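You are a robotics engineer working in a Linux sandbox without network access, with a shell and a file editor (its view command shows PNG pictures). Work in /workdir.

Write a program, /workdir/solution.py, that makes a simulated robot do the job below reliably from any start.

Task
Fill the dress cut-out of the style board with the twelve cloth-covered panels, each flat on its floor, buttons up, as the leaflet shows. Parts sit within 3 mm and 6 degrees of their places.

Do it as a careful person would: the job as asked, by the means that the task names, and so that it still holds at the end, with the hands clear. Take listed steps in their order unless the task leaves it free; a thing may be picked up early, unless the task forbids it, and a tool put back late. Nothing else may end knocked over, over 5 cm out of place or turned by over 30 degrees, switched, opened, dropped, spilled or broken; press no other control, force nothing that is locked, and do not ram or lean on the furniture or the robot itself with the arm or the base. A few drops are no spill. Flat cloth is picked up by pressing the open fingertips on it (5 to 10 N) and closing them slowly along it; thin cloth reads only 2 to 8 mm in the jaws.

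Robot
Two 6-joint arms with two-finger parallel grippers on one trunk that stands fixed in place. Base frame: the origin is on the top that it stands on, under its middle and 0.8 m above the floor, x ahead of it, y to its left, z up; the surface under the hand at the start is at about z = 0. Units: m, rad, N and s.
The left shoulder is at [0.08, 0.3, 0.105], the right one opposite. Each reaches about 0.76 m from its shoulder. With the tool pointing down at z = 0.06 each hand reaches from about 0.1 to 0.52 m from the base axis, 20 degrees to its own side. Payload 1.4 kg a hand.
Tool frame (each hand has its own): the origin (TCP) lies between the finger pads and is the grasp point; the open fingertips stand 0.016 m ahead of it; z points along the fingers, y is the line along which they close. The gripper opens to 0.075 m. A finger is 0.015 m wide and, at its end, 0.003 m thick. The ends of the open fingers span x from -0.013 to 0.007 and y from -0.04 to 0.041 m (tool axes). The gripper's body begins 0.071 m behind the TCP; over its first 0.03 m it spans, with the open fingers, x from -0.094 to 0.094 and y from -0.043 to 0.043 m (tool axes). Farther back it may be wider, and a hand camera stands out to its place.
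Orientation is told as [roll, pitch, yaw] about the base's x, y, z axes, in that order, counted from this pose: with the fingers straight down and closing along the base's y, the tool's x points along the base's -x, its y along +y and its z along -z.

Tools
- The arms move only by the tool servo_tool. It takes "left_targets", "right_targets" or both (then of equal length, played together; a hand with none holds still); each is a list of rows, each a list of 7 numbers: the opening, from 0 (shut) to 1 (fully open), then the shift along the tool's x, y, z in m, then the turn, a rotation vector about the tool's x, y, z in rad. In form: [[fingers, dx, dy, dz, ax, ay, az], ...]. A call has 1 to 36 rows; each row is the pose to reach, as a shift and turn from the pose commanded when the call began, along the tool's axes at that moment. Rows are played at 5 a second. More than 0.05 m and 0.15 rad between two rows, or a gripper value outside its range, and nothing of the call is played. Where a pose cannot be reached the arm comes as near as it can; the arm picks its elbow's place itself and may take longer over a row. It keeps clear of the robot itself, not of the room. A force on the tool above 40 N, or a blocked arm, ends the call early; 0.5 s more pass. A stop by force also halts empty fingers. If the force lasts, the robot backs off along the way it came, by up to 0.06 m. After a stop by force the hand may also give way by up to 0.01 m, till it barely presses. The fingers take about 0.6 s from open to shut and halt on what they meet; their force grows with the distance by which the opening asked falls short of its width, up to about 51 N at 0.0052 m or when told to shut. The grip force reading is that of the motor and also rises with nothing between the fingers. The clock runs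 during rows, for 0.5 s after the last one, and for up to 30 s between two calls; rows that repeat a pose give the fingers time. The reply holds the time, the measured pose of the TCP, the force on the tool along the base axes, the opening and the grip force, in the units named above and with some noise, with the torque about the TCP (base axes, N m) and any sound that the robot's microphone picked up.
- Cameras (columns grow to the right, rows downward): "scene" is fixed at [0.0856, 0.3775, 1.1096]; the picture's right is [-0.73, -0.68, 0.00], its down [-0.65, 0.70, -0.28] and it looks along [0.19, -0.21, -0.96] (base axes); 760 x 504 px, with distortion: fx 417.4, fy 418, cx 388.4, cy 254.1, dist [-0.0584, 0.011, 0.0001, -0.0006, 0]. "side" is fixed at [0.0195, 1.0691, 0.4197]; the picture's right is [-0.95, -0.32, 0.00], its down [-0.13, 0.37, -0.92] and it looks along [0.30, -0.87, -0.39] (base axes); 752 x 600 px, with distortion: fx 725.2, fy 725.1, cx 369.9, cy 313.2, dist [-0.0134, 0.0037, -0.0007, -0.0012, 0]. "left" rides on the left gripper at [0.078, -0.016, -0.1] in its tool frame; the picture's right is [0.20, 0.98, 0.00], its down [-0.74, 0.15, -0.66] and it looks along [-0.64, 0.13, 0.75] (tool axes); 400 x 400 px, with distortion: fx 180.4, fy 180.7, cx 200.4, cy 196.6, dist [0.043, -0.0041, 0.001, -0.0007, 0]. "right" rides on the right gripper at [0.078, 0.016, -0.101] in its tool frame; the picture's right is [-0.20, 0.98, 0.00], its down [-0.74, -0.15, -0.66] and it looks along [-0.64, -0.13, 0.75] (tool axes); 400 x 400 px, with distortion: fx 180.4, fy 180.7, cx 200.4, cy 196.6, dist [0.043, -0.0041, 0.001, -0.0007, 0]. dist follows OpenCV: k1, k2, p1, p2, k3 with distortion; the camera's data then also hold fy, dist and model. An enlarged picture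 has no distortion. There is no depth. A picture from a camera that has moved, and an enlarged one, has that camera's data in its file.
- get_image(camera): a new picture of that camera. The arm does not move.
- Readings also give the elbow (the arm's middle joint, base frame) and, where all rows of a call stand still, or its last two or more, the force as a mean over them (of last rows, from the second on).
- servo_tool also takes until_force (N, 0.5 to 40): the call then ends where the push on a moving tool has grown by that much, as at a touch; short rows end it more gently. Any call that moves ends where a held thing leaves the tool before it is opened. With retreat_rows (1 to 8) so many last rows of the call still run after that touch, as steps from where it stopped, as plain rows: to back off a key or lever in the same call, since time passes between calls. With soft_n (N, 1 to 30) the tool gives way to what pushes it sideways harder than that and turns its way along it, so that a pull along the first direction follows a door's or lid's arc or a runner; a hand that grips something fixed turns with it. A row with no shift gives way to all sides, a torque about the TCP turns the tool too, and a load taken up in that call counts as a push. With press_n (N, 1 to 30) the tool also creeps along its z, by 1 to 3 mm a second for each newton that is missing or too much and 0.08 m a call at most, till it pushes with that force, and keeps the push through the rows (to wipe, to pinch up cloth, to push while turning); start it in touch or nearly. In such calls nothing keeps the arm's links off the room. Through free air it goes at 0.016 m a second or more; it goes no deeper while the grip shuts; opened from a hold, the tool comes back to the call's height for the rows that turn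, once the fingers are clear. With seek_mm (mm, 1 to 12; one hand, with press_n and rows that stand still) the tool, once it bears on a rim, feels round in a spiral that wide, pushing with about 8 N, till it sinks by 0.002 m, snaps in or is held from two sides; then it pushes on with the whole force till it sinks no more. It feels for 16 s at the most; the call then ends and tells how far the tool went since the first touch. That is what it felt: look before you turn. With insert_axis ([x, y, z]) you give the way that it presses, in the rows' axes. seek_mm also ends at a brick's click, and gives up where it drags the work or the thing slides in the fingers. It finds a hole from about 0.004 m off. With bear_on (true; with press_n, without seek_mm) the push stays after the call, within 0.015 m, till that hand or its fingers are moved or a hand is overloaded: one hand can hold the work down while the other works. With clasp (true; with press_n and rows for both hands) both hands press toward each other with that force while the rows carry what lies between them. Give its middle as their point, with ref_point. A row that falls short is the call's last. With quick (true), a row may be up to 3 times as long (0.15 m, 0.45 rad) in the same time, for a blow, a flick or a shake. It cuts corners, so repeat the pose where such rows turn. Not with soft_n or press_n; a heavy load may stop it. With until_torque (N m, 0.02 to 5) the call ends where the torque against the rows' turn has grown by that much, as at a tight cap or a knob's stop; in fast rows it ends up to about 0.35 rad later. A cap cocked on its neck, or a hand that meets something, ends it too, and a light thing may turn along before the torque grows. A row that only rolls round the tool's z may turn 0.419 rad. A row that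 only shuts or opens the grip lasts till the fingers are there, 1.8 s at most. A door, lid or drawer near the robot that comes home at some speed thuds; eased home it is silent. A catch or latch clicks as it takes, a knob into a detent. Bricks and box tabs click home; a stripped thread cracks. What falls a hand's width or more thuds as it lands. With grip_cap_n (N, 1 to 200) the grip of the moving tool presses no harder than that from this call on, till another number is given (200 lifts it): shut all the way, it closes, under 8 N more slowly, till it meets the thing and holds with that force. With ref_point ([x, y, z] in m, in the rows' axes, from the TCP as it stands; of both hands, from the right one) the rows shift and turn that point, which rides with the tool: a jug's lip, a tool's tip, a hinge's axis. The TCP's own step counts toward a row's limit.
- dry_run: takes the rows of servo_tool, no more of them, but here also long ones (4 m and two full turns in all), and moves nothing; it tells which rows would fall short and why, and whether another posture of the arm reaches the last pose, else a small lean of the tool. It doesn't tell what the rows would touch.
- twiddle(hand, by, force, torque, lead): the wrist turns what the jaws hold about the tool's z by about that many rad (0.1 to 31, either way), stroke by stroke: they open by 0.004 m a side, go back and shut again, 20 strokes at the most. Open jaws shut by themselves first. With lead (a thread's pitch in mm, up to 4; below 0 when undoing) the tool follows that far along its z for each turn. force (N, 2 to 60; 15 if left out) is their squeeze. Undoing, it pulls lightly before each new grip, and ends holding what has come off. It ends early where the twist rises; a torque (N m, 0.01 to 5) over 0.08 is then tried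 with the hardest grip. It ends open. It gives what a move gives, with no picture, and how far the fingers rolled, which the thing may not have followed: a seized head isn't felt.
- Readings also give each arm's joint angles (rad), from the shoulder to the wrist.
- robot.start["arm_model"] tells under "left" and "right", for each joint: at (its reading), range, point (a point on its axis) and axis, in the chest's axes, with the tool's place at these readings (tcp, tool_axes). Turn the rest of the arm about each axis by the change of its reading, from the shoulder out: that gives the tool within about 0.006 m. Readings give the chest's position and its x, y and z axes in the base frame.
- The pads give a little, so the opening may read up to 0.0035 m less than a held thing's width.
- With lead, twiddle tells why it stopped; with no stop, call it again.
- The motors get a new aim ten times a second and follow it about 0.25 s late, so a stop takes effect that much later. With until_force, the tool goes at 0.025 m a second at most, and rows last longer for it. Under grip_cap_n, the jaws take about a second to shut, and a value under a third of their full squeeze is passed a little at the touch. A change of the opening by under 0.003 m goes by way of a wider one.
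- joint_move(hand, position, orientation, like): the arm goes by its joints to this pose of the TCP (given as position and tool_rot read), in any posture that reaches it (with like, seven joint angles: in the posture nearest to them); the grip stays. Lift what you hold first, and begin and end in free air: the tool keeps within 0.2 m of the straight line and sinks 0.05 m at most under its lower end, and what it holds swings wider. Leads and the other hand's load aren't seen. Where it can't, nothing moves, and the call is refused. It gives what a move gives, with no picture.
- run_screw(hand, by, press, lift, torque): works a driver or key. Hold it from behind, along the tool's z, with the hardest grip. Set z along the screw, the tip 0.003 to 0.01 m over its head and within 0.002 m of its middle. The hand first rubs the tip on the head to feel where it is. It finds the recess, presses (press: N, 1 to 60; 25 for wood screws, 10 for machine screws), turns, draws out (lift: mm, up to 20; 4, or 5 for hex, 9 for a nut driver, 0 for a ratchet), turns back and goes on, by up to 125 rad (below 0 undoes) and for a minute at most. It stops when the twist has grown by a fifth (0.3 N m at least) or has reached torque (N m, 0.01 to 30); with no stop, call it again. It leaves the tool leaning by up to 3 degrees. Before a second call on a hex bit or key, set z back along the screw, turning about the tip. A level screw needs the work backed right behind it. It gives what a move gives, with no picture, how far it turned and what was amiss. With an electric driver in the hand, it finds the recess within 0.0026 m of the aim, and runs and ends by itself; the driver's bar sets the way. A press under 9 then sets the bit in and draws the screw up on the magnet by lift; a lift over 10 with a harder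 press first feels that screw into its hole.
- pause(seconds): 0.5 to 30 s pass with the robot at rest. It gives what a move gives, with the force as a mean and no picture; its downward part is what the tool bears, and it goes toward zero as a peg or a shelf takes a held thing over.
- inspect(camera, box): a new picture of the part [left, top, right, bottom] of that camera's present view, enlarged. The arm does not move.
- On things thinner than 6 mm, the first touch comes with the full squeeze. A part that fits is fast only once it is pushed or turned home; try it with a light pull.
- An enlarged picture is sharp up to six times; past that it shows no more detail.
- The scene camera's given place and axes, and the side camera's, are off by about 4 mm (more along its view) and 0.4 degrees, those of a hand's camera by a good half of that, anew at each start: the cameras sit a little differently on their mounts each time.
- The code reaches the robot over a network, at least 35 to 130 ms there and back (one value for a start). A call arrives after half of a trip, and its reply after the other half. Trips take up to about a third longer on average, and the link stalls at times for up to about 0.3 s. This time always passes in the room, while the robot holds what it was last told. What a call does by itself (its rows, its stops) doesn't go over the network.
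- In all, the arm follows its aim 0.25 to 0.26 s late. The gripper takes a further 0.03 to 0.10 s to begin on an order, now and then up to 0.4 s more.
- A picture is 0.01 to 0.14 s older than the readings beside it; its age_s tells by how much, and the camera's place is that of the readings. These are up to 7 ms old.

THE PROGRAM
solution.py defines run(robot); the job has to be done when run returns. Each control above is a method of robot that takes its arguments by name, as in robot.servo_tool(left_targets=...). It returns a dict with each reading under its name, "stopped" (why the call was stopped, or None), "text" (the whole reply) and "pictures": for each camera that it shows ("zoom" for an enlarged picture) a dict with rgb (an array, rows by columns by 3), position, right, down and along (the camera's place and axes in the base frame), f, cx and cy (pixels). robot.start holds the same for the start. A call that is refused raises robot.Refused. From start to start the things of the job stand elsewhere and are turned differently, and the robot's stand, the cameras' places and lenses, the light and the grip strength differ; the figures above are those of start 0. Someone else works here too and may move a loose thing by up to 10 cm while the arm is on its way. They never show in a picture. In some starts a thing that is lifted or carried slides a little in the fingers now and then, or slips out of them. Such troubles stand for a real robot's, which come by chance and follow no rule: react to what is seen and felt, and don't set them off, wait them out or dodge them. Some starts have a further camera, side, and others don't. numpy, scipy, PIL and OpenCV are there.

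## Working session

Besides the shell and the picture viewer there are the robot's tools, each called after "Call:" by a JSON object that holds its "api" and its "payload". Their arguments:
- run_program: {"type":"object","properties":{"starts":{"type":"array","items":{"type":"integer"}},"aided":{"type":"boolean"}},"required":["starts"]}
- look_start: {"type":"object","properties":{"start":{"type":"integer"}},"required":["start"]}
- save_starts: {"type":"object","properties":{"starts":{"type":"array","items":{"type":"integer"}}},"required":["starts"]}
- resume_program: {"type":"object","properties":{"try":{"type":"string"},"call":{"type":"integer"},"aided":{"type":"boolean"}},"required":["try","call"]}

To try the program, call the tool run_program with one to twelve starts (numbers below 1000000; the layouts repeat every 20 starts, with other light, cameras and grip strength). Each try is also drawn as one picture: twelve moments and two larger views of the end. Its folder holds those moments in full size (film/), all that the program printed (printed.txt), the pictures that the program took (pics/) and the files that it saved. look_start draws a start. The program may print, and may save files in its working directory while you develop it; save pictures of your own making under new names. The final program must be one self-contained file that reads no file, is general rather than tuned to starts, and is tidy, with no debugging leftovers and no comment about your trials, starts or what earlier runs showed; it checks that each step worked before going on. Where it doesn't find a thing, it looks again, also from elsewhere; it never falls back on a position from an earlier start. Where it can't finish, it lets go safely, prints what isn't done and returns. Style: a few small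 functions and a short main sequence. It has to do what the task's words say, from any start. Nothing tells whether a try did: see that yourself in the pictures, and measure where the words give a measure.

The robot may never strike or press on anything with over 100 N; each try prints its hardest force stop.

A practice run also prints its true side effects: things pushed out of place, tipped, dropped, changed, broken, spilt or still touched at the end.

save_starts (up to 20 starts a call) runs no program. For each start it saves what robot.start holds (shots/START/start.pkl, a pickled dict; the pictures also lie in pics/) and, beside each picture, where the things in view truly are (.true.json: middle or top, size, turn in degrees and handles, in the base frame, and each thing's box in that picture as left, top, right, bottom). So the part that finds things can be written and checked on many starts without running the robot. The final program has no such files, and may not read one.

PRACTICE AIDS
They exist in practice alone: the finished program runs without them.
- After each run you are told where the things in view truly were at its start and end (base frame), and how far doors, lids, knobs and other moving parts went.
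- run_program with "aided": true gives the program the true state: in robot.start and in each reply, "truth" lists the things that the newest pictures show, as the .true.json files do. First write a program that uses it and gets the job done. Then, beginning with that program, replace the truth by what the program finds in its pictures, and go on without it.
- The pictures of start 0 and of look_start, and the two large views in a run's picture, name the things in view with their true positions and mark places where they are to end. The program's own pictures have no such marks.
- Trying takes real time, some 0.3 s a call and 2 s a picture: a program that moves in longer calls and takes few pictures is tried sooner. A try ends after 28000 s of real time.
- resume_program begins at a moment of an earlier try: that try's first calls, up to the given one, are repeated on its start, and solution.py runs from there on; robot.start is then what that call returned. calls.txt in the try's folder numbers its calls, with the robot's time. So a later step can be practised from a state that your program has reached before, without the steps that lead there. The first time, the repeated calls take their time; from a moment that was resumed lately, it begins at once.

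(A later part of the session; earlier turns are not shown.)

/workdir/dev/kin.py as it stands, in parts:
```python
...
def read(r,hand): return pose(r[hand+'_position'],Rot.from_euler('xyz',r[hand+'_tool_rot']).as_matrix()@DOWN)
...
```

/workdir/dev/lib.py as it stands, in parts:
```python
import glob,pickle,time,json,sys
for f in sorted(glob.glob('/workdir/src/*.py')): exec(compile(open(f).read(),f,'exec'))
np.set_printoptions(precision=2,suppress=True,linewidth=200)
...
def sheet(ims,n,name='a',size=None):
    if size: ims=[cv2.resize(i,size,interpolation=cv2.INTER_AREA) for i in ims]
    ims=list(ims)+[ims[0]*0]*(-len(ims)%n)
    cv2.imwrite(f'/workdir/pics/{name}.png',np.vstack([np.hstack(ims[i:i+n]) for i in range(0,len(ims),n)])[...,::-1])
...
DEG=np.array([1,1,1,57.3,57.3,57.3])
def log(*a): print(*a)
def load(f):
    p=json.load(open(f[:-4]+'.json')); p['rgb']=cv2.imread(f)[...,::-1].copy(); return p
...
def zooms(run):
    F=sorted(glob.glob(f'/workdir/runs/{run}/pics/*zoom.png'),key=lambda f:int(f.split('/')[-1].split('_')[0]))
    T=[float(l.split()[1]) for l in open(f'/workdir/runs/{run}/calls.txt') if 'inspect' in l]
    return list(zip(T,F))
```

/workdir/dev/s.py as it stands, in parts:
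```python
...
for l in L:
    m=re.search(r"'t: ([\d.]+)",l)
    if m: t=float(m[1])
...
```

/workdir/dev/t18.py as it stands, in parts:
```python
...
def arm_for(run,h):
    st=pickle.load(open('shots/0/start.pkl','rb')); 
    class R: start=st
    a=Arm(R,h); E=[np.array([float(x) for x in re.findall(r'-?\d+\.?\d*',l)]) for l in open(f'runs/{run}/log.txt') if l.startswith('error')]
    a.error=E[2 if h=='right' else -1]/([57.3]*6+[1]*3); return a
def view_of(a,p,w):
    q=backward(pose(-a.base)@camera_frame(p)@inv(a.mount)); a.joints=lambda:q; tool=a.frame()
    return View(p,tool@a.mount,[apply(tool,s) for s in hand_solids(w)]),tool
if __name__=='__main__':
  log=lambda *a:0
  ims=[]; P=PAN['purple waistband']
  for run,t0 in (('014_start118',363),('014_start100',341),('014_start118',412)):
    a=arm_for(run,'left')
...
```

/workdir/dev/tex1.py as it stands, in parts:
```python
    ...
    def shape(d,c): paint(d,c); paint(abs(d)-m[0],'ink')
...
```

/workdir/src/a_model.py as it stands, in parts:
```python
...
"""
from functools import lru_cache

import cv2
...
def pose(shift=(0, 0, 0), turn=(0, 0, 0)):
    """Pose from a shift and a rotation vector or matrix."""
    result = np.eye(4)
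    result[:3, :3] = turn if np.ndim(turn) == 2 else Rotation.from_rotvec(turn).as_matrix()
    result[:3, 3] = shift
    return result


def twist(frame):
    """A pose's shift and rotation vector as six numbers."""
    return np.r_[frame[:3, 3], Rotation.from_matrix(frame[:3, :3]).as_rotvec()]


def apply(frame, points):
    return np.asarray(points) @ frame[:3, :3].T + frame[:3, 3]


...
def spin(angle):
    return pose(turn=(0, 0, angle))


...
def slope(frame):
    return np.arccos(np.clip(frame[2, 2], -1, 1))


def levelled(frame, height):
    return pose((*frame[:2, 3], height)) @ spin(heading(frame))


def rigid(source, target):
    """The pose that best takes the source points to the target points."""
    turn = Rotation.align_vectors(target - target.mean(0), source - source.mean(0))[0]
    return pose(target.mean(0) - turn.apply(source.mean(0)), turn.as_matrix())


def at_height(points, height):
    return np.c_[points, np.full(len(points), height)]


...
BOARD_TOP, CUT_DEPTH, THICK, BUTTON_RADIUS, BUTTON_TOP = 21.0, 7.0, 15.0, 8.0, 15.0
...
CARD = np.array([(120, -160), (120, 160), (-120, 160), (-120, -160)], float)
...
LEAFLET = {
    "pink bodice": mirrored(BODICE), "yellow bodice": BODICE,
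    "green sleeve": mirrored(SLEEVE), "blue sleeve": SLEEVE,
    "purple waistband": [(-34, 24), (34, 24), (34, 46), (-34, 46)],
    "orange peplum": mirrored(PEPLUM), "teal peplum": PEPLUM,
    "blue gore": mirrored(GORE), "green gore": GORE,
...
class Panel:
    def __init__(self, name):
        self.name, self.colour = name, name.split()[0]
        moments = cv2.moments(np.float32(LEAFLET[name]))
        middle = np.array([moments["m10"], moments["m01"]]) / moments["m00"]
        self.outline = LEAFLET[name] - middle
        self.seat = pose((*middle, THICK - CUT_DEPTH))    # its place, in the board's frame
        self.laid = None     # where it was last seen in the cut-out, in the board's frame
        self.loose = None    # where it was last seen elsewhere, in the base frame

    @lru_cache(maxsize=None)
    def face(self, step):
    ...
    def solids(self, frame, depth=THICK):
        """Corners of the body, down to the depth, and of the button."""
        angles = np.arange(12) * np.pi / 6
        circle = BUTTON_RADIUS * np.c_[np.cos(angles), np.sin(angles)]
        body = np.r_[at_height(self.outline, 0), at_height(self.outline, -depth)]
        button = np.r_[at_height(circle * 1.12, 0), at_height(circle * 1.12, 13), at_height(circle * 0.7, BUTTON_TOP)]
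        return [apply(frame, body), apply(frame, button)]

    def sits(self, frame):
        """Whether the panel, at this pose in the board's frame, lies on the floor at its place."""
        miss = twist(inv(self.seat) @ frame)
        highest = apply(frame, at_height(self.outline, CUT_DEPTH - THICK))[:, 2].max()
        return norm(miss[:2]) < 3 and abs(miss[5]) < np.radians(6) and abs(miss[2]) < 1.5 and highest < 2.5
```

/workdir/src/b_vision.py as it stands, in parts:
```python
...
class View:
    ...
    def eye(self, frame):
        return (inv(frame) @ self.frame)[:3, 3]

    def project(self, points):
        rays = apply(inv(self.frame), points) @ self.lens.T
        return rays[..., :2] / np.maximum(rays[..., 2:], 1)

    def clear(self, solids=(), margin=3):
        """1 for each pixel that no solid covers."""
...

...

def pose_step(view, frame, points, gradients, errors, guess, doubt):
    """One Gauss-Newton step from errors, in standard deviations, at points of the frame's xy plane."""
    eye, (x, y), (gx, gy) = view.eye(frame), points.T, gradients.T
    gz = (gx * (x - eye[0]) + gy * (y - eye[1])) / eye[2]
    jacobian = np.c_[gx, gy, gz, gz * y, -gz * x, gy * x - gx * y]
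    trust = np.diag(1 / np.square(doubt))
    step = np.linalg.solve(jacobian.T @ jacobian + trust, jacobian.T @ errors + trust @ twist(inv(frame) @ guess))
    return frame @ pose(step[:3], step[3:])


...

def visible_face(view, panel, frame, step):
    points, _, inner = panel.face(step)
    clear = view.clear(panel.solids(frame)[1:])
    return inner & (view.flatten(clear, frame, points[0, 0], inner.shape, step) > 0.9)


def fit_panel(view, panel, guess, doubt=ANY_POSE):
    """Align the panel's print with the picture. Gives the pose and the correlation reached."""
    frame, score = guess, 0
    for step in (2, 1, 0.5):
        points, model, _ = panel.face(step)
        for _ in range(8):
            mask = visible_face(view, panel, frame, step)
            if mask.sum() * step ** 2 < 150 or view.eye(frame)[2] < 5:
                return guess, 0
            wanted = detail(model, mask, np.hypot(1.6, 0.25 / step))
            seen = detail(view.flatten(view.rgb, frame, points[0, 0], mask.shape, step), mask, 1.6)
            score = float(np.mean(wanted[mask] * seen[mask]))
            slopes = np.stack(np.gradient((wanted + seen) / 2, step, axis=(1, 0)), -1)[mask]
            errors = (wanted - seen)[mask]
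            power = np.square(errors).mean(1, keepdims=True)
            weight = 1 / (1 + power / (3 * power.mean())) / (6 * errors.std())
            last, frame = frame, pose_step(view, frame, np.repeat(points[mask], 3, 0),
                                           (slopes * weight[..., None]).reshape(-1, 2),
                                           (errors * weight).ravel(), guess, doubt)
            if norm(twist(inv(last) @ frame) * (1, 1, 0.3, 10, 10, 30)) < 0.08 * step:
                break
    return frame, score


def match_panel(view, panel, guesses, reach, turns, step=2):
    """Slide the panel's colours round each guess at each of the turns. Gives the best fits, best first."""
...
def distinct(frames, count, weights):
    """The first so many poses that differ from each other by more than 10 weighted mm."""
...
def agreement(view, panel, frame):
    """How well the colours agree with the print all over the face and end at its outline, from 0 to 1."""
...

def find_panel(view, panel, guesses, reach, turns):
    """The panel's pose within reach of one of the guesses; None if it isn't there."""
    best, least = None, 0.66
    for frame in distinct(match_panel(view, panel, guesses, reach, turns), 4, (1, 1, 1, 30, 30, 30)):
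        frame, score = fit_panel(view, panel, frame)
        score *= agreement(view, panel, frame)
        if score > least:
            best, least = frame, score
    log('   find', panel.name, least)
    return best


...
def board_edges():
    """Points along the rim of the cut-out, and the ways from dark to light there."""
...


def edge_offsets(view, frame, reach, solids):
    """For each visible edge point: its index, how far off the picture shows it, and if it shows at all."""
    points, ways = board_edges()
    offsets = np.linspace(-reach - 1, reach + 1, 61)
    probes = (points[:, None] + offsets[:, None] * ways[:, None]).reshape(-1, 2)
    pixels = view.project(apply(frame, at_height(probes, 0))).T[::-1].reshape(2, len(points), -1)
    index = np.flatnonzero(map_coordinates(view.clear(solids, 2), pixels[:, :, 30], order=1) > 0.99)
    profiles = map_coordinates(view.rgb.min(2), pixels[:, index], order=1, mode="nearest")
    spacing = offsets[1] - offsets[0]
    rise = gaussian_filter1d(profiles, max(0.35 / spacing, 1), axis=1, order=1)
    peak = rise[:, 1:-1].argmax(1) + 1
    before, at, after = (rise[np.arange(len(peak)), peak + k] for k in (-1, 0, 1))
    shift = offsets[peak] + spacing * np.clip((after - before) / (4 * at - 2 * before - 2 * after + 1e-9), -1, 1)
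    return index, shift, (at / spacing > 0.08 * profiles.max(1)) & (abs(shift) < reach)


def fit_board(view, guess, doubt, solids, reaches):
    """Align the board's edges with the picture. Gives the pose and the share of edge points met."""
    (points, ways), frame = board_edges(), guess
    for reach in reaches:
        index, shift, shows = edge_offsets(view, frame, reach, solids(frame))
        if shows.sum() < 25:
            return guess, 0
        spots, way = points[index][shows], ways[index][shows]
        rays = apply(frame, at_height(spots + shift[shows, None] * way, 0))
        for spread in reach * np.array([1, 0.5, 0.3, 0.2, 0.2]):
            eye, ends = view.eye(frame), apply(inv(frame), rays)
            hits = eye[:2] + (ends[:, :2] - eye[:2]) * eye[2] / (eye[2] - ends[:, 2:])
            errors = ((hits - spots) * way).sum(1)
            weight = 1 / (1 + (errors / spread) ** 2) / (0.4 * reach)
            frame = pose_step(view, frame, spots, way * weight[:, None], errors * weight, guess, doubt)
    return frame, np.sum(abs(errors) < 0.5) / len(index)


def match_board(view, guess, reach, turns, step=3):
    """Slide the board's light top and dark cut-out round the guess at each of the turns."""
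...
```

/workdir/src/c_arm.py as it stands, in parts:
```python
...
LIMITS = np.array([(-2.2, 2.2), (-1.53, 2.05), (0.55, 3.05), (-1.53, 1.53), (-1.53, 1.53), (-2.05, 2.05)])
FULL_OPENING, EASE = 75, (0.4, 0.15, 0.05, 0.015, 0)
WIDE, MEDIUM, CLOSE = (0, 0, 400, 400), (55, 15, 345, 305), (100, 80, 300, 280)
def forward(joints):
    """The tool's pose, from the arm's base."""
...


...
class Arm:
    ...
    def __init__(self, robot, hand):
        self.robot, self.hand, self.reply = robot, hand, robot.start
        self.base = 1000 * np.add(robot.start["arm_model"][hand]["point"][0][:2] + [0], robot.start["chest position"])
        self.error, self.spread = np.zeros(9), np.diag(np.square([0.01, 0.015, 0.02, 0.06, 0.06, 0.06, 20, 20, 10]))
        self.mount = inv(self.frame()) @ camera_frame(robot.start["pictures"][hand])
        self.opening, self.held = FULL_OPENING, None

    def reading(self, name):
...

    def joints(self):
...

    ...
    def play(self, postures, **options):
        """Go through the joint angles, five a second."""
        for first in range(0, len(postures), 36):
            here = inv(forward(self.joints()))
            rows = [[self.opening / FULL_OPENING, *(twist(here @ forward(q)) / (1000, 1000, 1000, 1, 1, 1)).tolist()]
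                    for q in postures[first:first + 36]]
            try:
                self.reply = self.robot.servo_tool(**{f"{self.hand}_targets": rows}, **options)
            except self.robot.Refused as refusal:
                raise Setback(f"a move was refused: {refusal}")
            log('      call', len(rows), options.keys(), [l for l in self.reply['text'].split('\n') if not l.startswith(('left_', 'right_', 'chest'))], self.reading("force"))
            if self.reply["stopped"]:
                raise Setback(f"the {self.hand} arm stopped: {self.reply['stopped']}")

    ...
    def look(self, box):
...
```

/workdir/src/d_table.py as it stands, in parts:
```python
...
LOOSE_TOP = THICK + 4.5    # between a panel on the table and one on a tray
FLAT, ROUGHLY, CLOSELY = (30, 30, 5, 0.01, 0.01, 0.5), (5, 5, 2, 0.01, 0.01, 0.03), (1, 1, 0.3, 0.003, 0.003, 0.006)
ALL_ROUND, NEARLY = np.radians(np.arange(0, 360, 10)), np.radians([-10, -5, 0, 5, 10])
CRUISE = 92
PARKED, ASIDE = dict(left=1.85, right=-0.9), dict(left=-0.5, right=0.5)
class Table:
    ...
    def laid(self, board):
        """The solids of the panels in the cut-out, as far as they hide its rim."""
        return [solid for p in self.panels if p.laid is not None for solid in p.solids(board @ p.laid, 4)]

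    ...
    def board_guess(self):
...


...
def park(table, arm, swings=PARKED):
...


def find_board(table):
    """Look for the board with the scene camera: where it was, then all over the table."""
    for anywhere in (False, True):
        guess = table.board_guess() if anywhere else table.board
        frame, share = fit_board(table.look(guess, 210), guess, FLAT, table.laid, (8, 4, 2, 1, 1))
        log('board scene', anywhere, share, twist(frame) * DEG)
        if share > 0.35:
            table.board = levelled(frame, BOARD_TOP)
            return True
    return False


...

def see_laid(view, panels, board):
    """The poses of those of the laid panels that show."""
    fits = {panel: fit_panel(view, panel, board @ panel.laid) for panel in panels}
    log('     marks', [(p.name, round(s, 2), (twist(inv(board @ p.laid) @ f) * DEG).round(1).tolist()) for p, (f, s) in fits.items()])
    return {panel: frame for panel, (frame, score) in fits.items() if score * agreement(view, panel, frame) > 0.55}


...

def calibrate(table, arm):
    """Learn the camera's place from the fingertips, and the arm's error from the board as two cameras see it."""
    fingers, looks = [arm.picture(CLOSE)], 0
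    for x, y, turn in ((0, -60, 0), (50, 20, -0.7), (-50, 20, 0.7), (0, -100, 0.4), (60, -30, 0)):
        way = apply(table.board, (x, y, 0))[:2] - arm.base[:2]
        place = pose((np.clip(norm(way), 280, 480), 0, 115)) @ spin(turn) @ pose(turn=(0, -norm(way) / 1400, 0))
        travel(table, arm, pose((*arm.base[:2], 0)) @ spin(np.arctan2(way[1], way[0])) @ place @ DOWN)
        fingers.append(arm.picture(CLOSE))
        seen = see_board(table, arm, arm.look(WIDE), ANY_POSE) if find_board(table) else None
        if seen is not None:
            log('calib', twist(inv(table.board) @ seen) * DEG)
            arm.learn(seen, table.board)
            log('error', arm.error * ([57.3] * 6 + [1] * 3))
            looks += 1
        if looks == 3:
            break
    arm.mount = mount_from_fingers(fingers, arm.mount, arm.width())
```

```bash
cd /workdir; cat > dev/ed.py <<'E'
def sub(f,a,b,n=1):
    s=open(f).read(); assert s.count(a)>=1,(f,a); open(f,'w').write(s.replace(a,b) if n==0 else s.replace(a,b,n))
def swap(f,first,next_,new):
    s=open(f).read(); i=s.index(first); j=s.index(next_,i+1) if next_ else len(s); open(f,'w').write(s[:i]+new+s[j:])
A,B,C,D,E,F=('/workdir/src/'+n+'.py' for n in 'a_model b_vision c_arm d_table e_plan f_job'.split())
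E
cd dev; python3 - <<'X'
from ed import *
sub(A,'from functools import lru_cache\n','from collections import namedtuple\nfrom functools import lru_cache\n')
swap(A,'def rigid(','def at_height','')
swap(A,'        highest = apply(frame','\n\n','''        return norm(miss[:2]) < 3 and abs(miss[5]) < np.radians(6) and miss[2] < 1.7 and slope(frame) < 0.06''') if False else None
s=open(A).read(); i=s.index('        highest = apply(frame'); open(A,'w').write(s[:i]+'        return norm(miss[:2]) < 3 and abs(miss[5]) < np.radians(6) and miss[2] < 1.7 and slope(frame) < 0.06\n')
swap(B,'def pose_step(','def visible_face','''Fit = namedtuple("Fit", "frame doubt score")


def doubt_of(across, height, tilt, turn):
    """A pose's covariance from its standard deviations."""
    return np.diag(np.square([across, across, height, tilt, tilt, turn]))


ANY_POSE, FLAT, ROUGHLY = doubt_of(30, 20, 0.15, 0.5), doubt_of(30, 5, 0.01, 0.5), doubt_of(4, 1.5, 0.007, 0.02)


def pose_step(view, frame, points, gradients, errors, guess, doubt):
    """One Gauss-Newton step from errors, in standard deviations, at points of the frame's xy plane."""
    eye, (x, y), (gx, gy) = view.eye(frame), points.T, gradients.T
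    gz = (gx * (x - eye[0]) + gy * (y - eye[1])) / eye[2]
    jacobian = np.c_[gx, gy, gz, gz * y, -gz * x, gy * x - gx * y]
    remaining = inv(jacobian.T @ jacobian + inv(doubt))
    step = remaining @ (jacobian.T @ errors + inv(doubt) @ twist(inv(frame) @ guess))
    return frame @ pose(step[:3], step[3:]), remaining


''')
sub(B,'Gives the pose and the correlation reached."""\n    frame, score = guess, 0','The score is the correlation reached."""\n    frame = guess')
sub(B,'''                return guess, 0
            wanted''','''                return Fit(guess, doubt, 0)
            wanted''')
swap(B,'            weight = 1 / (1 + power','            if norm(twist(inv(last)','''            weight, last = 1 / (1 + power / (3 * power.mean())) / (12 * errors.std()), frame
            frame, remaining = pose_step(view, frame, np.repeat(points[mask], 3, 0),
                                         (slopes * weight[..., None]).reshape(-1, 2),
                                         (errors * weight).ravel(), guess, doubt)
''')
sub(B,'''                break
    return frame, score''','''                break
    return Fit(frame, remaining, score)''')
sub(B,'frame, score = fit_panel(view, panel, frame)','frame, _, score = fit_panel(view, panel, frame, doubt)')
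sub(B,'def find_panel(view, panel, guesses, reach, turns):','def find_panel(view, panel, guesses, reach, turns, doubt):')
sub(B,'guess, doubt=ANY_POSE):','guess, doubt):')
sub(B,'Gives the pose and the share of edge points met.','The score is the share of edge points met.')
sub(B,'''            return guess, 0
        spots''','''            return Fit(guess, doubt, 0)
        spots''')
sub(B,'''/ (0.4 * reach)
            frame = pose_step(''','''/ (0.6 * reach)
            frame, remaining = pose_step(''')
sub(B,'return frame, np.sum(abs(errors) < 0.5) / len(index)','return Fit(frame, remaining, np.sum(abs(errors) < 0.5) / len(index))')
sub(D,'FLAT, ROUGHLY, CLOSELY = (30, 30, 5, 0.01, 0.01, 0.5), (5, 5, 2, 0.01, 0.01, 0.03), (1, 1, 0.3, 0.003, 0.003, 0.006)\n','PLAY = doubt_of(0.8, 0.2, 0.004, 0.012)    # of a panel in the cut-out\n')
sub(D,'frame, share = fit_board(table.look','frame, _, share = fit_board(table.look')
swap(D,'def see_laid','def calibrate','''def with_panel(view, board, panel):
    """The board's fit, made better by the print of a panel that lies in it."""
    lever = np.array([twist(inv(panel.seat) @ pose(step[:3], step[3:]) @ panel.seat) for step in 1e-4 * np.eye(6)]).T / 1e-4
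    guess, doubt = board.frame @ panel.seat, lever @ board.doubt @ lever.T + PLAY
    fit = fit_panel(view, panel, guess, doubt)
    miss, gain = twist(inv(guess) @ fit.frame), board.doubt @ lever.T @ inv(doubt)
    log('     mark', panel.name, fit.score, miss * DEG, float(miss @ inv(doubt) @ miss))
    if fit.score < 0.8 or miss @ inv(doubt) @ miss > 25:
        return board
    return Fit(board.frame @ pose(*(gain @ miss).reshape(2, 3)), board.doubt + gain @ (fit.doubt - doubt) @ gain.T,
               max(board.score, fit.score * agreement(view, panel, fit.frame)))


def see_board(table, arm, view, doubt=ROUGHLY):
    """The board's pose in a hand's view, from the rim and the laid panels near the hand; None if it doesn't show."""
    near = [p for p in table.panels if p.laid is not None and norm((table.board @ p.seat - arm.frame())[:2, 3]) < 125]
    for lost in (False, True):
        guess = match_board(view, table.board, 120, np.radians(np.arange(-30, 31, 3))) if lost else table.board
        board = fit_board(view, guess, FLAT + doubt if lost else doubt, table.laid, (12, 8) * lost + (6, 4, 2, 1, 1))
        log('     rim', lost, board.score, twist(inv(table.board) @ board.frame) * DEG)
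        for panel in near:
            board = with_panel(view, board, panel)
        table.fit = board  # log
        if board.score > 0.6:
            return board.frame
    return None


''')
X
cd ..; cat > dev/t19.py <<'E'
from lib import *
import lib,re
from t18 import arm_for,view_of
LOG=[]; lib.log=lambda *a:LOG.append(a)
class T(Table):
    def __init__(s): s.panels=[Panel(n) for n in LEAFLET]
def nums(s): return np.array([float(x) for x in re.findall(r'-?\d+\.?\d*',s)])
def events(run,until):
    Z=zooms(run); t=0; used=None
    for l in open(f'runs/{run}/log.txt'):
        m=re.search(r"'t: ([\d.]+)",l)
        if m: t=float(m[1])
        if t>until: return
        if l.startswith('plan'): name,hand=' '.join(l.split()[1:3]),l.split()[3]; seat='seat' in l
        if ('sight' in l or 'LEFT' in l) and used!=t:
            used=t; yield t,name,hand,seat,'LEFT' in l,nums(l)[:6],next(f for tz,f in Z if tz>=t)
if __name__=='__main__':
  for run,until in (('014_start109',1e4),('014_start100',480),('014_start118',520),('014_start103',600))[int(sys.argv[1]):int(sys.argv[2])]:
    tb=T(); arms={h:arm_for(run,h) for h in ('left','right')}; PN={p.name:p for p in tb.panels}
    b=[nums(l[l.index('['):]) for l in open(f'runs/{run}/log.txt') if l.startswith('board scene')][6]; tb.board=pose((*b[:2],21))@spin(b[5]/57.3); last=None
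    for t,name,hand,seat,left,old,f in events(run,until):
        a=arms[hand]; P=PN[name]; P.laid=None; v,tool=view_of(a,load(f),25 if left else 13.5); LOG.clear()
        g=tb.board@P.seat@pose(old[:3],old[3:]/57.3)
        F=find_panel(v,P,[levelled(g,g[2,3])],16,NEARLY,FLAT)
        if F is None: print('lost',t); continue
        v.blockers+=P.solids(F,4 if left else 15)
        B=see_board(tb,a,v)
        if B is None: print('NONE',t,LOG); continue
        d=twist(inv(tb.board@P.seat)@B@P.seat)*DEG; tb.board=levelled(B,21)
        lever=np.array([twist(inv(P.seat)@pose(s[:3],s[3:])@P.seat) for s in 1e-4*np.eye(6)]).T/1e-4
        sd=np.sqrt(np.diag(lever@tb.fit.doubt@lever.T))
        if name!=last: print('\n',name,hand[0],end=': '); last=name
        M=[l for l in LOG if 'mark' in l[0]]; rim=[l for l in LOG if 'rim' in l[0]][-1]
        print(f"({d[0]:.0f} {d[1]:.0f} {d[2]:.1f} t{norm(d[3:5]):.1f} s{sd[:2].max():.1f} r{rim[2]:.1f} {sum(m[2]>=.8 and m[4]<25 for m in M)}/{sum(m[2]>=.8 for m in M)})".replace('0.','.').replace('-0','0'),end='') if left or sd[:2].max()>.35 or rim[2]<.8 or abs(d[2])>2.5 else print('.',end='')
        if left and seat:
            v.blockers=v.blockers[:-2]; fit=fit_panel(v,P,B@P.seat,doubt_of(3,2,.01,.05)); print('L',(twist(inv(B@P.seat)@fit.frame)*DEG).round(1),end=''); P.laid=P.seat
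E
python3 dev/t19.py 0 1 | sed 's/  */ /g'
```

```text
 pink bodice r: ...(-1 -2 2.1 t.2 s.1 r.9 0/0)....(-1 1 .8 t.2 s.1 r1.0 0/0)L [ 0.1 0.7 0. 0. 0. -0.3]
 yellow bodice l: .....(-1 1 .8 t.1 s.1 r1.0 1/1)L [-0.8 -1.1 -0.1 0. -0. -0.3]
 green sleeve l: ..(1 -1 .6 t.2 s.3 r.8 2/2)..(-1 0 .5 t.2 s.3 r1.0 2/2)L [ 1. 0.2 0.2 0. -0.1 0.4]
 blue sleeve l: ........(1 1 1.2 t.2 s.4 r1.0 2/2)L [ 0.5 0.1 0.1 0. -0. -0.2]
 orange peplum r: (0 2 .3 t.1 s.5 r.9 0/0)(0 0 .4 t.1 s.5 r.8 0/0).(0 -1 1.7 t.2 s.2 r.9 0/0)...(-1 0 -.4 t.1 s.4 r1.0 1/1)(0 1 .1 t.1 s.3 r1.0 2/2)L [ 1.1 -0.3 -0.4 -0.1 -0.1 -0.2]
 teal peplum l: .....(1 0 .8 t.3 s.2 r1.0 4/4)L [ 0.4 0.6 -0. 0. -0. 0. ]..(-2 0 .2 t.0 s.4 r1.0 2/2)..(1 0 .6 t.1 s.2 r1.0 2/2)L [-0.1 1.2 0. -0. 0. -0.1]
 blue gore l: .....(1 0 .2 t.1 s.1 r1.0 2/2)L [ 2.5 -1.7 -0.2 -0.1 -0.1 0.3]......(0 0 .9 t.2 s.1 r1.0 2/2)L [-0.2 -1. -0.6 -0.1 -0.1 -0. ]
 green gore l: .......(1 1 .2 t.1 s.2 r1.0 3/3)L [ 0.3 0.2 -0.5 -0.2 -0. -0. ]....(1 0 1.0 t.2 s.2 r1.0 3/3)L [ 0.6 1.2 -0.5 -0.1 0.1 0.1]
 red gore l: .......(0 0 .0 t.3 s.1 r1.0 4/4)L [-0.8 -1.5 -0.3 0. -0. -0.4]
 yellow flounce l: .(1 0 .2 t.1 s.4 r1.0 1/1)(0 0 .2 t.0 s.7 r.9 1/1).(1 0 .4 t.2 s.8 r1.0 2/2)(0 0 .2 t.1 s.6 r.9 1/1)(0 0 .5 t.1 s.9 r.9 1/1)(0 0 .5 t.3 s.9 r.9 1/1)(0 0 .3 t.1 s.7 r.9 1/1)..(0 -1 .2 t.1 s.6 r.9 1/1)(0 0 .2 t.1 s.9 r.9 1/1)(0 0 .3 t.2 s.4 r.9 2/2)(0 0 .5 t.2 s.6 r1.0 2/2)(0 0 .2 t.2 s.9 r.9 1/1)(-1 1 .2 t.2 s.7 r.9 1/1)(0 0 -.1 t.0 s.7 r.9 1/1)(0 0 .3 t.2 s.9 r.9 1/1)..(2 0 .3 t.1 s.9 r.9 1/1)(-1 0 .5 t.3 s.4 r.9 2/2)(0 1 .4 t.2 s.8 r1.0 1/1)(0 0 .2 t.2 s.7 r.9 1/1)(0 0 -.1 t.2 s.9 r1.0 1/1)(-1 1 -.1 t.2 s.9 r.9 1/1)(0 0 -.1 t.2 s.7 r.9 1/1)(1 0 -.1 t.2 s.7 r.9 1/1).(-1 0 -.2 t.1 s.4 r1.0 0/0)(1 0 .4 t.2 s.6 r.9 1/1)(-1 0 -.0 t.1 s.5 r.9 1/1)(1 0 -.0 t.3 s.8 r1.0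 1/1)(-1 0 .3 t.3 s.6 r1.0 1/1)(1 0 .1 t.2 s.7 r.9 1/1)(0 0 -.2 t.2 s.7 r.9 1/1)(-1 1 .7 t.3 s.5 r1.0 3/3)L [ 0.2 0.8 -0.1 0. -0. 0. ]
 pink flounce l: .(1 -1 .2 t.4 s.5 r1.0 3/3)(-1 0 .6 t.5 s.5 r1.0 3/3)(0 0 .9 t.5 s.5 r1.0 3/3)(1 0 .5 t.4 s.5 r1.0 3/3)(0 2 .4 t.4 s.5 r.0 5/5)L [ 0.4 -2.8 0.5 0. -0. -0.1]
```

```bash
cd /workdir; cat > dev/v5.py <<'E'
from lib import *
F=[]
for a in sys.argv[1:]:
    if '_' in a: Z=zooms(a)
    else: F.append(next((t,f) for t,f in Z if t>=float(a)))
sheet([cv2.putText(cv2.resize((255*(load(f)['rgb']/255)**.7).astype('u1'),(360,360)),f"{t} {f.split('/')[-1][:-9]}",(3,15),0,.5,(0,255,255)) for t,f in F],min(4,len(F)))
E
python3 dev/v5.py 014_start109 735 894 931 938 014_start118 1100 1580 014_start100 1555 1645; python3 dev/t19.py 1 4 | sed 's/  */ /g' | sed -E 's/\([^)]*\)L/L/g'
```

```text
 pink bodice l: ....L [-0.1 0.1 0. -0. -0. 0.1]
 yellow bodice l: .....L [-0.9 -0.8 -0.1 0. -0.1 -0.1]
 green sleeve r: ...(0 0 1.0 t.1 s.1 r.9 0/0)..(1 -1 -.4 t.1 s.3 r.7 2/2)(2 1 -.2 t.2 s.4 r.9 2/2)(0 0 -.0 t.2 s.4 r.9 2/2)(-2 0 -.3 t.1 s.8 r.0 2/2)(0 0 -.7 t.2 s.8 r.0 2/2)(0 0 -.9 t.3 s.8 r.0 2/2)(0 0 -.6 t.3 s.8 r.0 2/2)....(0 -1 -.5 t.1 s.8 r.0 2/2)L [ 0.4 0.5 0.1 -0.1 -0.1 0.9]
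 blue sleeve l: ..(-3 0 .5 t.3 s.8 r1.0 0/0)(0 0 1.0 t.4 s.7 r1.0 0/0)(1 -1 -.2 t.2 s.8 r1.0 0/0)L [0.1 1.3 0.8 0. 0. 0.1]
 purple waistband l: ......L [-0.5 -0.6 -0.3 -0.1 -0. 0.5]
 orange peplum r: (-1 -1 -.2 t.2 s.4 r.9 0/0)..(0 1 .8 t.1 s.1 r.9 0/0)....L [ 0.6 0.1 -0.6 -0.1 -0.1 0.1]
 pink bodice r: ......L [ 0.6 0.3 -0.1 0.1 0. -0. ]
 yellow bodice l: ......L [-0.5 0.2 0.3 0.1 0.1 0. ]
 green sleeve r: ..(-1 -1 -.8 t.4 s.2 r1.0 0/0)..(2 -1 .6 t.2 s.4 r.8 2/2).(0 0 .8 t.1 s.4 r.9 2/2)(-1 0 -.0 t.1 s.5 r.7 2/2)L [ 0.6 0.1 0.1 -0. -0.2 0.1]
 blue sleeve l: ..(-2 2 1.6 t.2 s.6 r.5 2/2)(0 0 1.9 t.3 s.9 r.0 2/2)(0 0 1.4 t.2 s.9 r.0 2/2)L [-1.3 -0.9 0.3 -0. 0. -0.2]
 purple waistband l: ......L [-0.2 0.4 -0. 0.1 -0.1 -0.8]....L [-0.4 -0.9 0.1 -0.1 -0.1 0.7]
 orange peplum r: ..........
 pink bodice l: .....L [-0.5 0.1 0.6 0.1 0. -0.1]
 yellow bodice l: ..(-2 1 3.0 t.3 s.2 r1.0 1/1)(0 0 3.2 t.4 s.2 r1.0 1/1).L [ 0.6 0.5 0.6 -0.1 0.1 -0.4]
 green sleeve r: ..(1 2 1.1 t.2 s.1 r.9 0/0)..(3 0 1.2 t.2 s.4 r1.0 2/2)(0 0 1.3 t.2 s.8 r.0 2/2)(0 0 .5 t.2 s.8 r.0 2/2)L [ 0.7 0.3 0.2 -0.1 -0.1 0.3]
 blue sleeve l: .(1 0 1.5 t.1 s.4 r1.0 1/1)(-2 0 2.0 t.1 s.7 r1.0 1/1)(0 0 1.7 t.1 s.7 r1.0 1/1)(1 -1 1.4 t.1 s.7 r1.0 1/1)(0 0 1.4 t.1 s.7 r1.0 1/1)L [ 0.9 -0.3 0.9 0.1 0.2 0.4]
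 purple waistband l: ......L [ 0.7 0.8 0.2 -0.1 -0. 0.3].......L [-1. 1.2 2.1 -0.1 -0.1 0.1]
 orange peplum r: (-2 -1 -.1 t.1 s.5 r.9 0/0)(1 2 -.9 t.2 s.4 r.9 0/0).(-2 -1 .1 t.3 s.2 r.9 0/0)....(0 0 1.2 t.5 s.4 r1.0 1/1)(-1 0 1.0 t.5 s.4 r1.0 1/1)L [-0.3 0.4 -0.1 -0.2 -0. -0. ].(-1 0 .8 t.3 s.3 r.8 1/1).(0 -1 .2 t.2 s.5 r.9 1/1)
```

View /workdir/pics/a.png

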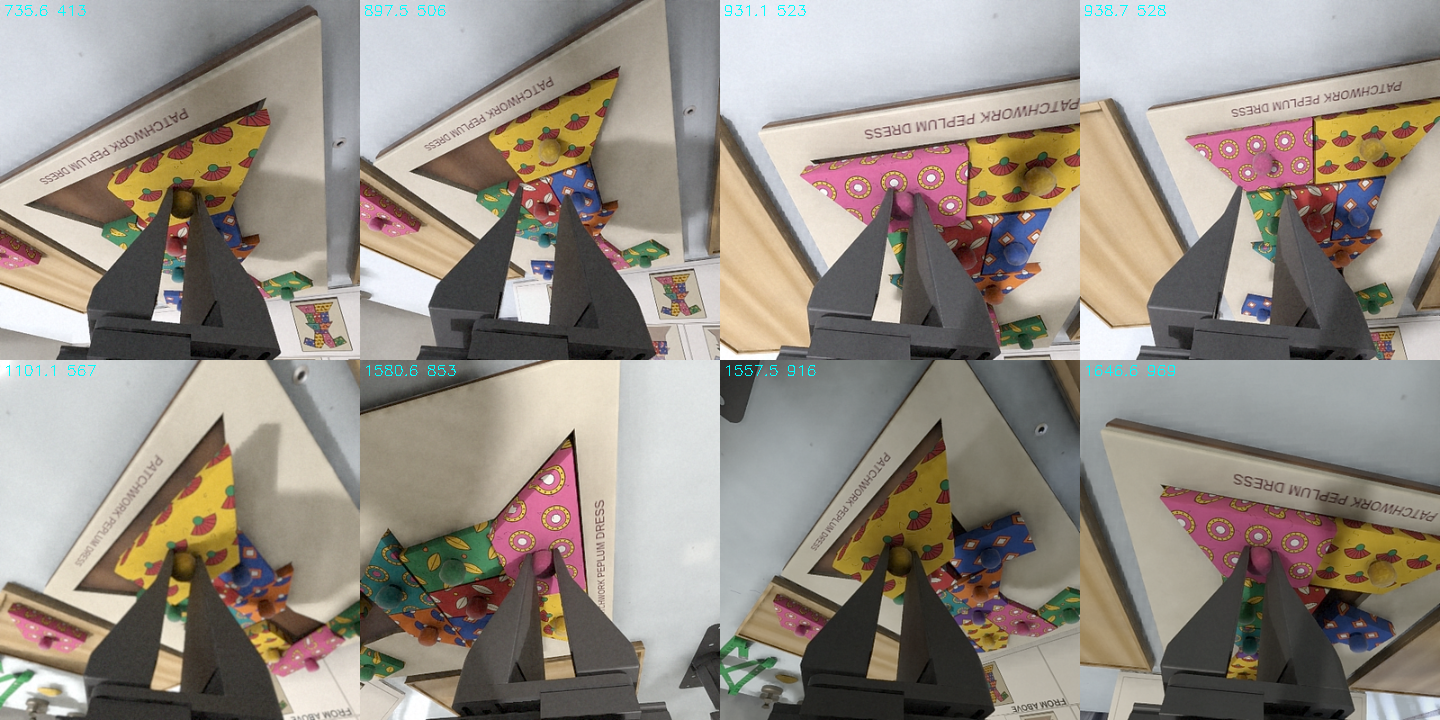

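```bash
cd /workdir/dev; python3 - <<'X'
from ed import *
sub(A,'miss[2] < 1.7','miss[2] < 2.5')
sub(A,'''        self.loose = None    # where it was last seen elsewhere, in the base frame
''','''        self.loose = None    # where it was last seen elsewhere, in the base frame
        self.attempts = 0
''')
sub(B,'view.clear(solids, 2), pixels','view.clear(solids, 0), pixels')
sub(B,'shows.sum() < 25','shows.sum() < 12')
sub(B,'np.sum(abs(errors) < 0.5) / len(index))','np.sum(abs(errors) < 0.5) / (len(index) + 8))')
swap(C,'            here = inv(forward(self.joints()))','            try:','''            last = self.joints()
            here, rows = inv(forward(last + self.lead)), []
            for posture in postures[first:first + 36]:
                self.lead, last = np.clip(self.lead + 5 * (posture - last), -DEAD_BAND, DEAD_BAND), posture
                step = twist(here @ forward(posture + self.lead)) / (1000, 1000, 1000, 1, 1, 1)
                rows.append([self.opening / FULL_OPENING, *step.tolist()])
''')
sub(C,'"""Go through the joint angles, five a second."""','"""Go through the joint angles, five a second, leading each joint by what its friction holds back."""')
sub(C,'self.opening, self.held = FULL_OPENING, None','self.opening, self.held, self.lead = FULL_OPENING, None, np.zeros(6)')
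sub(C,'FULL_OPENING, EASE =','DEAD_BAND = np.array([2.5, 3, 2.7, 8, 1, 8]) / 1000\nFULL_OPENING, EASE =')
swap(C,"            log('      call'",'            if self.reply["stopped"]','''            log('      call', len(rows), list(options), [l for l in self.reply['text'].split('\\n') if not l.startswith(('left', 'right', 'chest'))], self.reading("force"), 'dq', 1000 * (self.joints() - last), 'q', last)
''')
swap(D,'def find_board','def calibrate','''def with_panel(view, board, panel):
    """The board's fit, made better by the print of a panel in it, and that panel's pose if it shows there."""
    steps = [pose(*step.reshape(2, 3)) for step in 1e-4 * np.eye(6)]
    lever = np.array([twist(inv(panel.laid) @ step @ panel.laid) for step in steps]).T / 1e-4
    guess, doubt = board.frame @ panel.laid, lever @ board.doubt @ lever.T + PLAY
    fit = fit_panel(view, panel, guess, doubt)
    miss, gain = twist(inv(guess) @ fit.frame), board.doubt @ lever.T @ inv(doubt)
    score = fit.score * agreement(view, panel, fit.frame)
    if fit.score: log('     mark', panel.name, fit.score, score, miss * DEG, float(miss @ inv(doubt) @ miss))
    if score < 0.66 or miss @ inv(doubt) @ miss > 40:
        return board, None
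    frame = board.frame @ pose(*(gain @ miss).reshape(2, 3))
    return Fit(frame, board.doubt + gain @ (fit.doubt - doubt) @ gain.T, max(board.score, score)), fit.frame


def see_board(table, view, guess, doubt, reaches=(6, 4, 2, 1, 1)):
    """The board's pose near a guess, from its rim and the laid panels; None if it doesn't show there."""
    board, shown = fit_board(view, guess, doubt, table.laid, reaches), {}
    log('     rim', board.score, twist(inv(guess) @ board.frame) * DEG)
    if board.score < 0.45:
        board = Fit(guess, doubt, 0)
    laid = [panel for panel in table.panels if panel.laid is not None]
    for panel in sorted(laid, key=lambda p: norm(view.eye(guess @ p.laid))):
        board, shown[panel] = with_panel(view, board, panel)
    for panel, frame in shown.items():
        if frame is not None and panel.sits(inv(board.frame) @ frame):
            panel.laid = levelled(inv(board.frame) @ frame, panel.seat[2, 3])
    table.fit = board  # log
    return board.frame if board.score else None


def find_board(table):
    """Look for the board with the scene camera: where it was, then all over the table. Gives the view of it."""
    for anywhere in (False, True):
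        guess = table.board_guess() if anywhere else table.board
        view = table.look(guess, 190)
        frame = see_board(table, view, guess, FLAT, FROM_AFAR)
        if frame is not None:
            log('board scene', anywhere, table.fit.score, twist(frame) * DEG)
            table.board = levelled(frame, BOARD_TOP)
            view.frame = table.board @ inv(frame) @ view.frame
            return view
    return None


def find_loose(table, overview, panel):
    """Look for a panel all over the table with the scene camera, which can't tell its height or tilt."""
    tiles = [pose((x, y, LOOSE_TOP)) for x in (200, 600) for y in (-280, 120, 520)]
    for spot in distinct(match_panel(overview, panel, tiles, 280, ALL_ROUND, 3), 6, (0.3, 0.3, 0, 0, 0, 0)):
        found = find_panel(table.look(spot), panel, [spot], 36, ALL_ROUND, ANY_POSE)
        if found is not None:
            height = LOOSE_TOP + 16 * np.all(abs((inv(table.board) @ found)[:2, 3]) < CARD[1])
            ray = (found - overview.frame)[:3, 3]
            log('loose', panel.name, twist(found) * DEG, slope(found) * 57.3)
            return levelled(pose(ray * (height - found[2, 3]) / ray[2]) @ found, height)
    return None


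def still_sits(table, view, panel):
    frame = find_panel(view, panel, [table.board @ panel.seat], 6, [0], doubt_of(4, 0.5, 0.005, 0.1))
    log('CHECK', panel.name, frame is not None and twist(inv(table.board @ panel.seat) @ frame) * DEG)
    return frame is not None and panel.sits(inv(table.board) @ frame)


def survey(table):
    """With the hands clear, check the laid panels and find those whose place isn't known."""
    for swings in (PARKED, ASIDE):
        for arm in table.arms:
            park(table, arm, swings)
        view = find_board(table) if swings is PARKED else None
        for panel in table.panels:
            if view is not None and panel.laid is not None and not still_sits(table, view, panel):
                panel.laid = None
        missing, overview = [p for p in table.panels if p.laid is None and p.loose is None], table.look()
        for panel in missing:
            panel.loose = find_loose(table, overview, panel)
        if all(panel.loose is not None for panel in missing):
            return


def board_from_hand(table, view, doubt=ROUGHLY):
    """The board's pose in a hand camera's view, even if it has been moved; None if it doesn't show."""
    board = see_board(table, view, table.board, doubt)
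    if board is None:
        guess = match_board(view, table.board, 120, np.radians(np.arange(-30, 31, 3)))
        board = see_board(table, view, guess, FLAT + doubt, FROM_AFAR)
    return board


''')
sub(D,"seen = see_board(table, arm, arm.look(WIDE), ANY_POSE) if find_board(table) else None\n        if seen is not None:","seen = board_from_hand(table, arm.look(WIDE), ANY_POSE)\n        if seen is not None:")
sub(D,'p.solids(board @ p.laid, 4)','p.solids(board @ p.laid, 2)')
sub(D,'PLAY = doubt_of(0.8, 0.2, 0.004, 0.012)    # of a panel in the cut-out\n','PLAY = doubt_of(0.8, 0.2, 0.004, 0.012)    # of a panel in the cut-out\nFROM_AFAR = (12, 8, 6, 4, 2, 1, 1)\n')
X
cd ..; python3 - <<'E'
s=open('dev/t19.py').read()
s=s.replace("B=see_board(tb,a,v)","B=board_from_hand(tb,v)").replace("4 if left","2 if left").replace("rim[2]","rim[1]").replace("m[2]>=.8 and m[4]<25","m[3]>=.66 and m[5]<40").replace("P.laid=P.seat\n","P.laid=levelled(inv(B)@fit.frame,8)\n").replace("rim[1]<.8","rim[1]<.6").replace(">.35",">.5")
open('dev/t19.py','w').write(s)
E
python3 dev/t19.py 0 4 | sed 's/  */ /g' | sed -E 's/\([^)]*\)L/L/g' | cut -c1-330
```

```text
 pink bodice r: ...(-1 -2 2.1 t.2 s.1 r.8 0/0)....L [ 0.1 0.7 0. 0. 0. -0.3]
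 yellow bodice l: .....L [-0.8 -1.1 -0.1 0. -0. -0.3]
 green sleeve l: .....L [ 1.1 0.2 0.3 0. -0.2 0.3]
 blue sleeve l: ........L [ 0.3 0.1 0.1 0. -0. -0.1]
 orange peplum r: ...(0 -1 1.7 t.2 s.1 r.9 1/0)....L [ 1.2 -0. -0.5 -0.2 -0. -0.3]
 teal peplum l: .....L [ 0.4 0.5 -0.1 0. -0. 0. ].....L [-0.1 1.3 -0.1 -0.1 0. -0. ]
 blue gore l: .....L [ 2.6 -1.6 -0.2 -0.1 -0.1 0.2]......L [-0.1 -1. -0.4 -0.1 -0.1 -0. ]
 green gore l: .......L [ 0.3 0.2 -0.4 -0.2 -0. -0. ]....L [ 0.6 1.2 -0.4 -0.1 0. 0.1]
 red gore l: .......L [-0.7 -1.4 -0.2 0. -0.1 -0.4]
 yellow flounce l: .....................................L [0.7 0.7 0. 0. 0.1 0. ]
 pink flounce l: .....L [ 1.2 -0.6 0.1 0. 0. 0.1]
 pink bodice l: ....L [-0.1 0.1 0. -0. -0. 0.1]
 yellow bodice l: .....L [-0.9 -0.8 -0.1 0. -0.1 -0. ]
 green sleeve r: ...(0 0 1.0 t.1 s.1 r.9 0/0)...(-1 0 -.2 t.2 s.3 r.6 2/2)..........L [ 0.6 0. 0.2 -0.1 -0.1 0.8]
 blue sleeve l: .....L [-0.3 0.9 0.2 0. 0. 0.1]
 purple waistband l: ......L [-0.5 -0.6 -0.4 -0.1 -0. 0.5]
 orange peplum r: ...(0 1 .9 t.1 s.1 r.9 0/0)....L [ 0.7 0.1 -0.7 -0.2 -0.1 0.1]
 pink bodice r: ......L [ 0.6 0.3 -0.1 0.1 0. -0. ]
 yellow bodice l: ....(0 -1 2.5 t.4 s.2 r.9 1/1).L [-0.2 0.3 0.1 0.1 0.1 -0.1]
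 green sleeve r: ..(-1 -1 -.8 t.4 s.2 r1.0 2/2).....(-1 0 -.0 t.1 s.5 r.7 2/2)L [ 0.6 0.1 -0. -0. -0.2 0.2]
 blue sleeve l: ..(-2 2 1.8 t.2 s.5 r.9 1/2)(0 0 2.0 t.2 s.5 r.9 1/2).L [-1.3 -0.6 0.3 -0. 0. -0. ]
 purple waistband l: ......L [-0.2 0.4 -0.1 0.1 -0.1 -0.8]....L [-0.5 -0.9 -0. -0.1 -0.1 0.8]
 orange peplum r: ..........
 pink bodice l: .....L [-0.5 0.1 0.6 0.1 0. -0.1]
 yellow bodice l: ..(-2 1 3.0 t.3 s.2 r.9 1/1)(0 0 3.2 t.4 s.2 r.9 1/1).L [ 0.5 0.5 0.6 -0.1 0.1 -0.4]
 green sleeve r: ..(1 2 1.2 t.2 s.1 r.9 0/0).(-3 -1 .8 t.3 s.3 r.6 2/2)..(1 0 .2 t.3 s.6 r.5 2/2)L [ 2.3 0. 0.7 -0.1 -0. -1.3]
 blue sleeve l: ..(-1 0 3.1 t.5 s.6 r.9 1/1)(-1 0 2.6 t.4 s.5 r.8 1/1)(1 -1 2.3 t.5 s.6 r.9 1/1)(0 0 2.2 t.5 s.6 r.9 1/1)L [ 0.8 -0.2 0.9 0.1 0.2 0.5]
 purple waistband l: ......L [ 0.8 0.8 -0.2 -0.1 0. 0.2].......L [ 0.6 1. -0.2 -0.1 -0. 0.1]
 orange peplum r: ...(-2 -1 .3 t.3 s.1 r.8 0/0)......L [-0.2 0.6 -0.7 -0.2 -0. -0. ]....
```

```bash
cd /workdir; cat >> dev/lib.py <<'E'
def show_rim(v,B,solids,c,R=110,Z=3):
    im=cv2.resize((255*(v.rgb/255)**.7).astype('u1'),None,fx=Z,fy=Z,interpolation=cv2.INTER_CUBIC)
    i,s,ok=edge_offsets(v,B,1,solids); P,W=board_edges()
    for k,d,o in zip(i,s,ok):
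        p=(v.project(apply(B,(*P[k],0)))+.5)*Z-.5; cv2.circle(im,tuple(np.int32(p*8).tolist()),10,(0,255,0) if o and abs(d)<.5 else (255,0,0),-1,cv2.LINE_AA,3)
    x,y=np.int32(np.clip(v.project(c),R,np.array(v.rgb.shape[1::-1])-R))
    return im[(y-R)*Z:(y+R)*Z,(x-R)*Z:(x+R)*Z]
E
python3 - <<'E'
s=open('/workdir/dev/t19.py').read()
s=s.replace("        if name!=last","        if len(sys.argv)>3 and name==sys.argv[3] and seat: IMS.append(show_rim(v,B,tb.laid(B),apply(B@P.seat,(0,-25,0)),90)); sheet(IMS[-6:],3)\n        if name!=last").replace("LOG=[];","LOG=[]; IMS=[];")
open('/workdir/dev/t19.py','w').write(s)
E
python3 dev/t19.py 3 4 "green sleeve" >/dev/null
```

```text
(no output)
```

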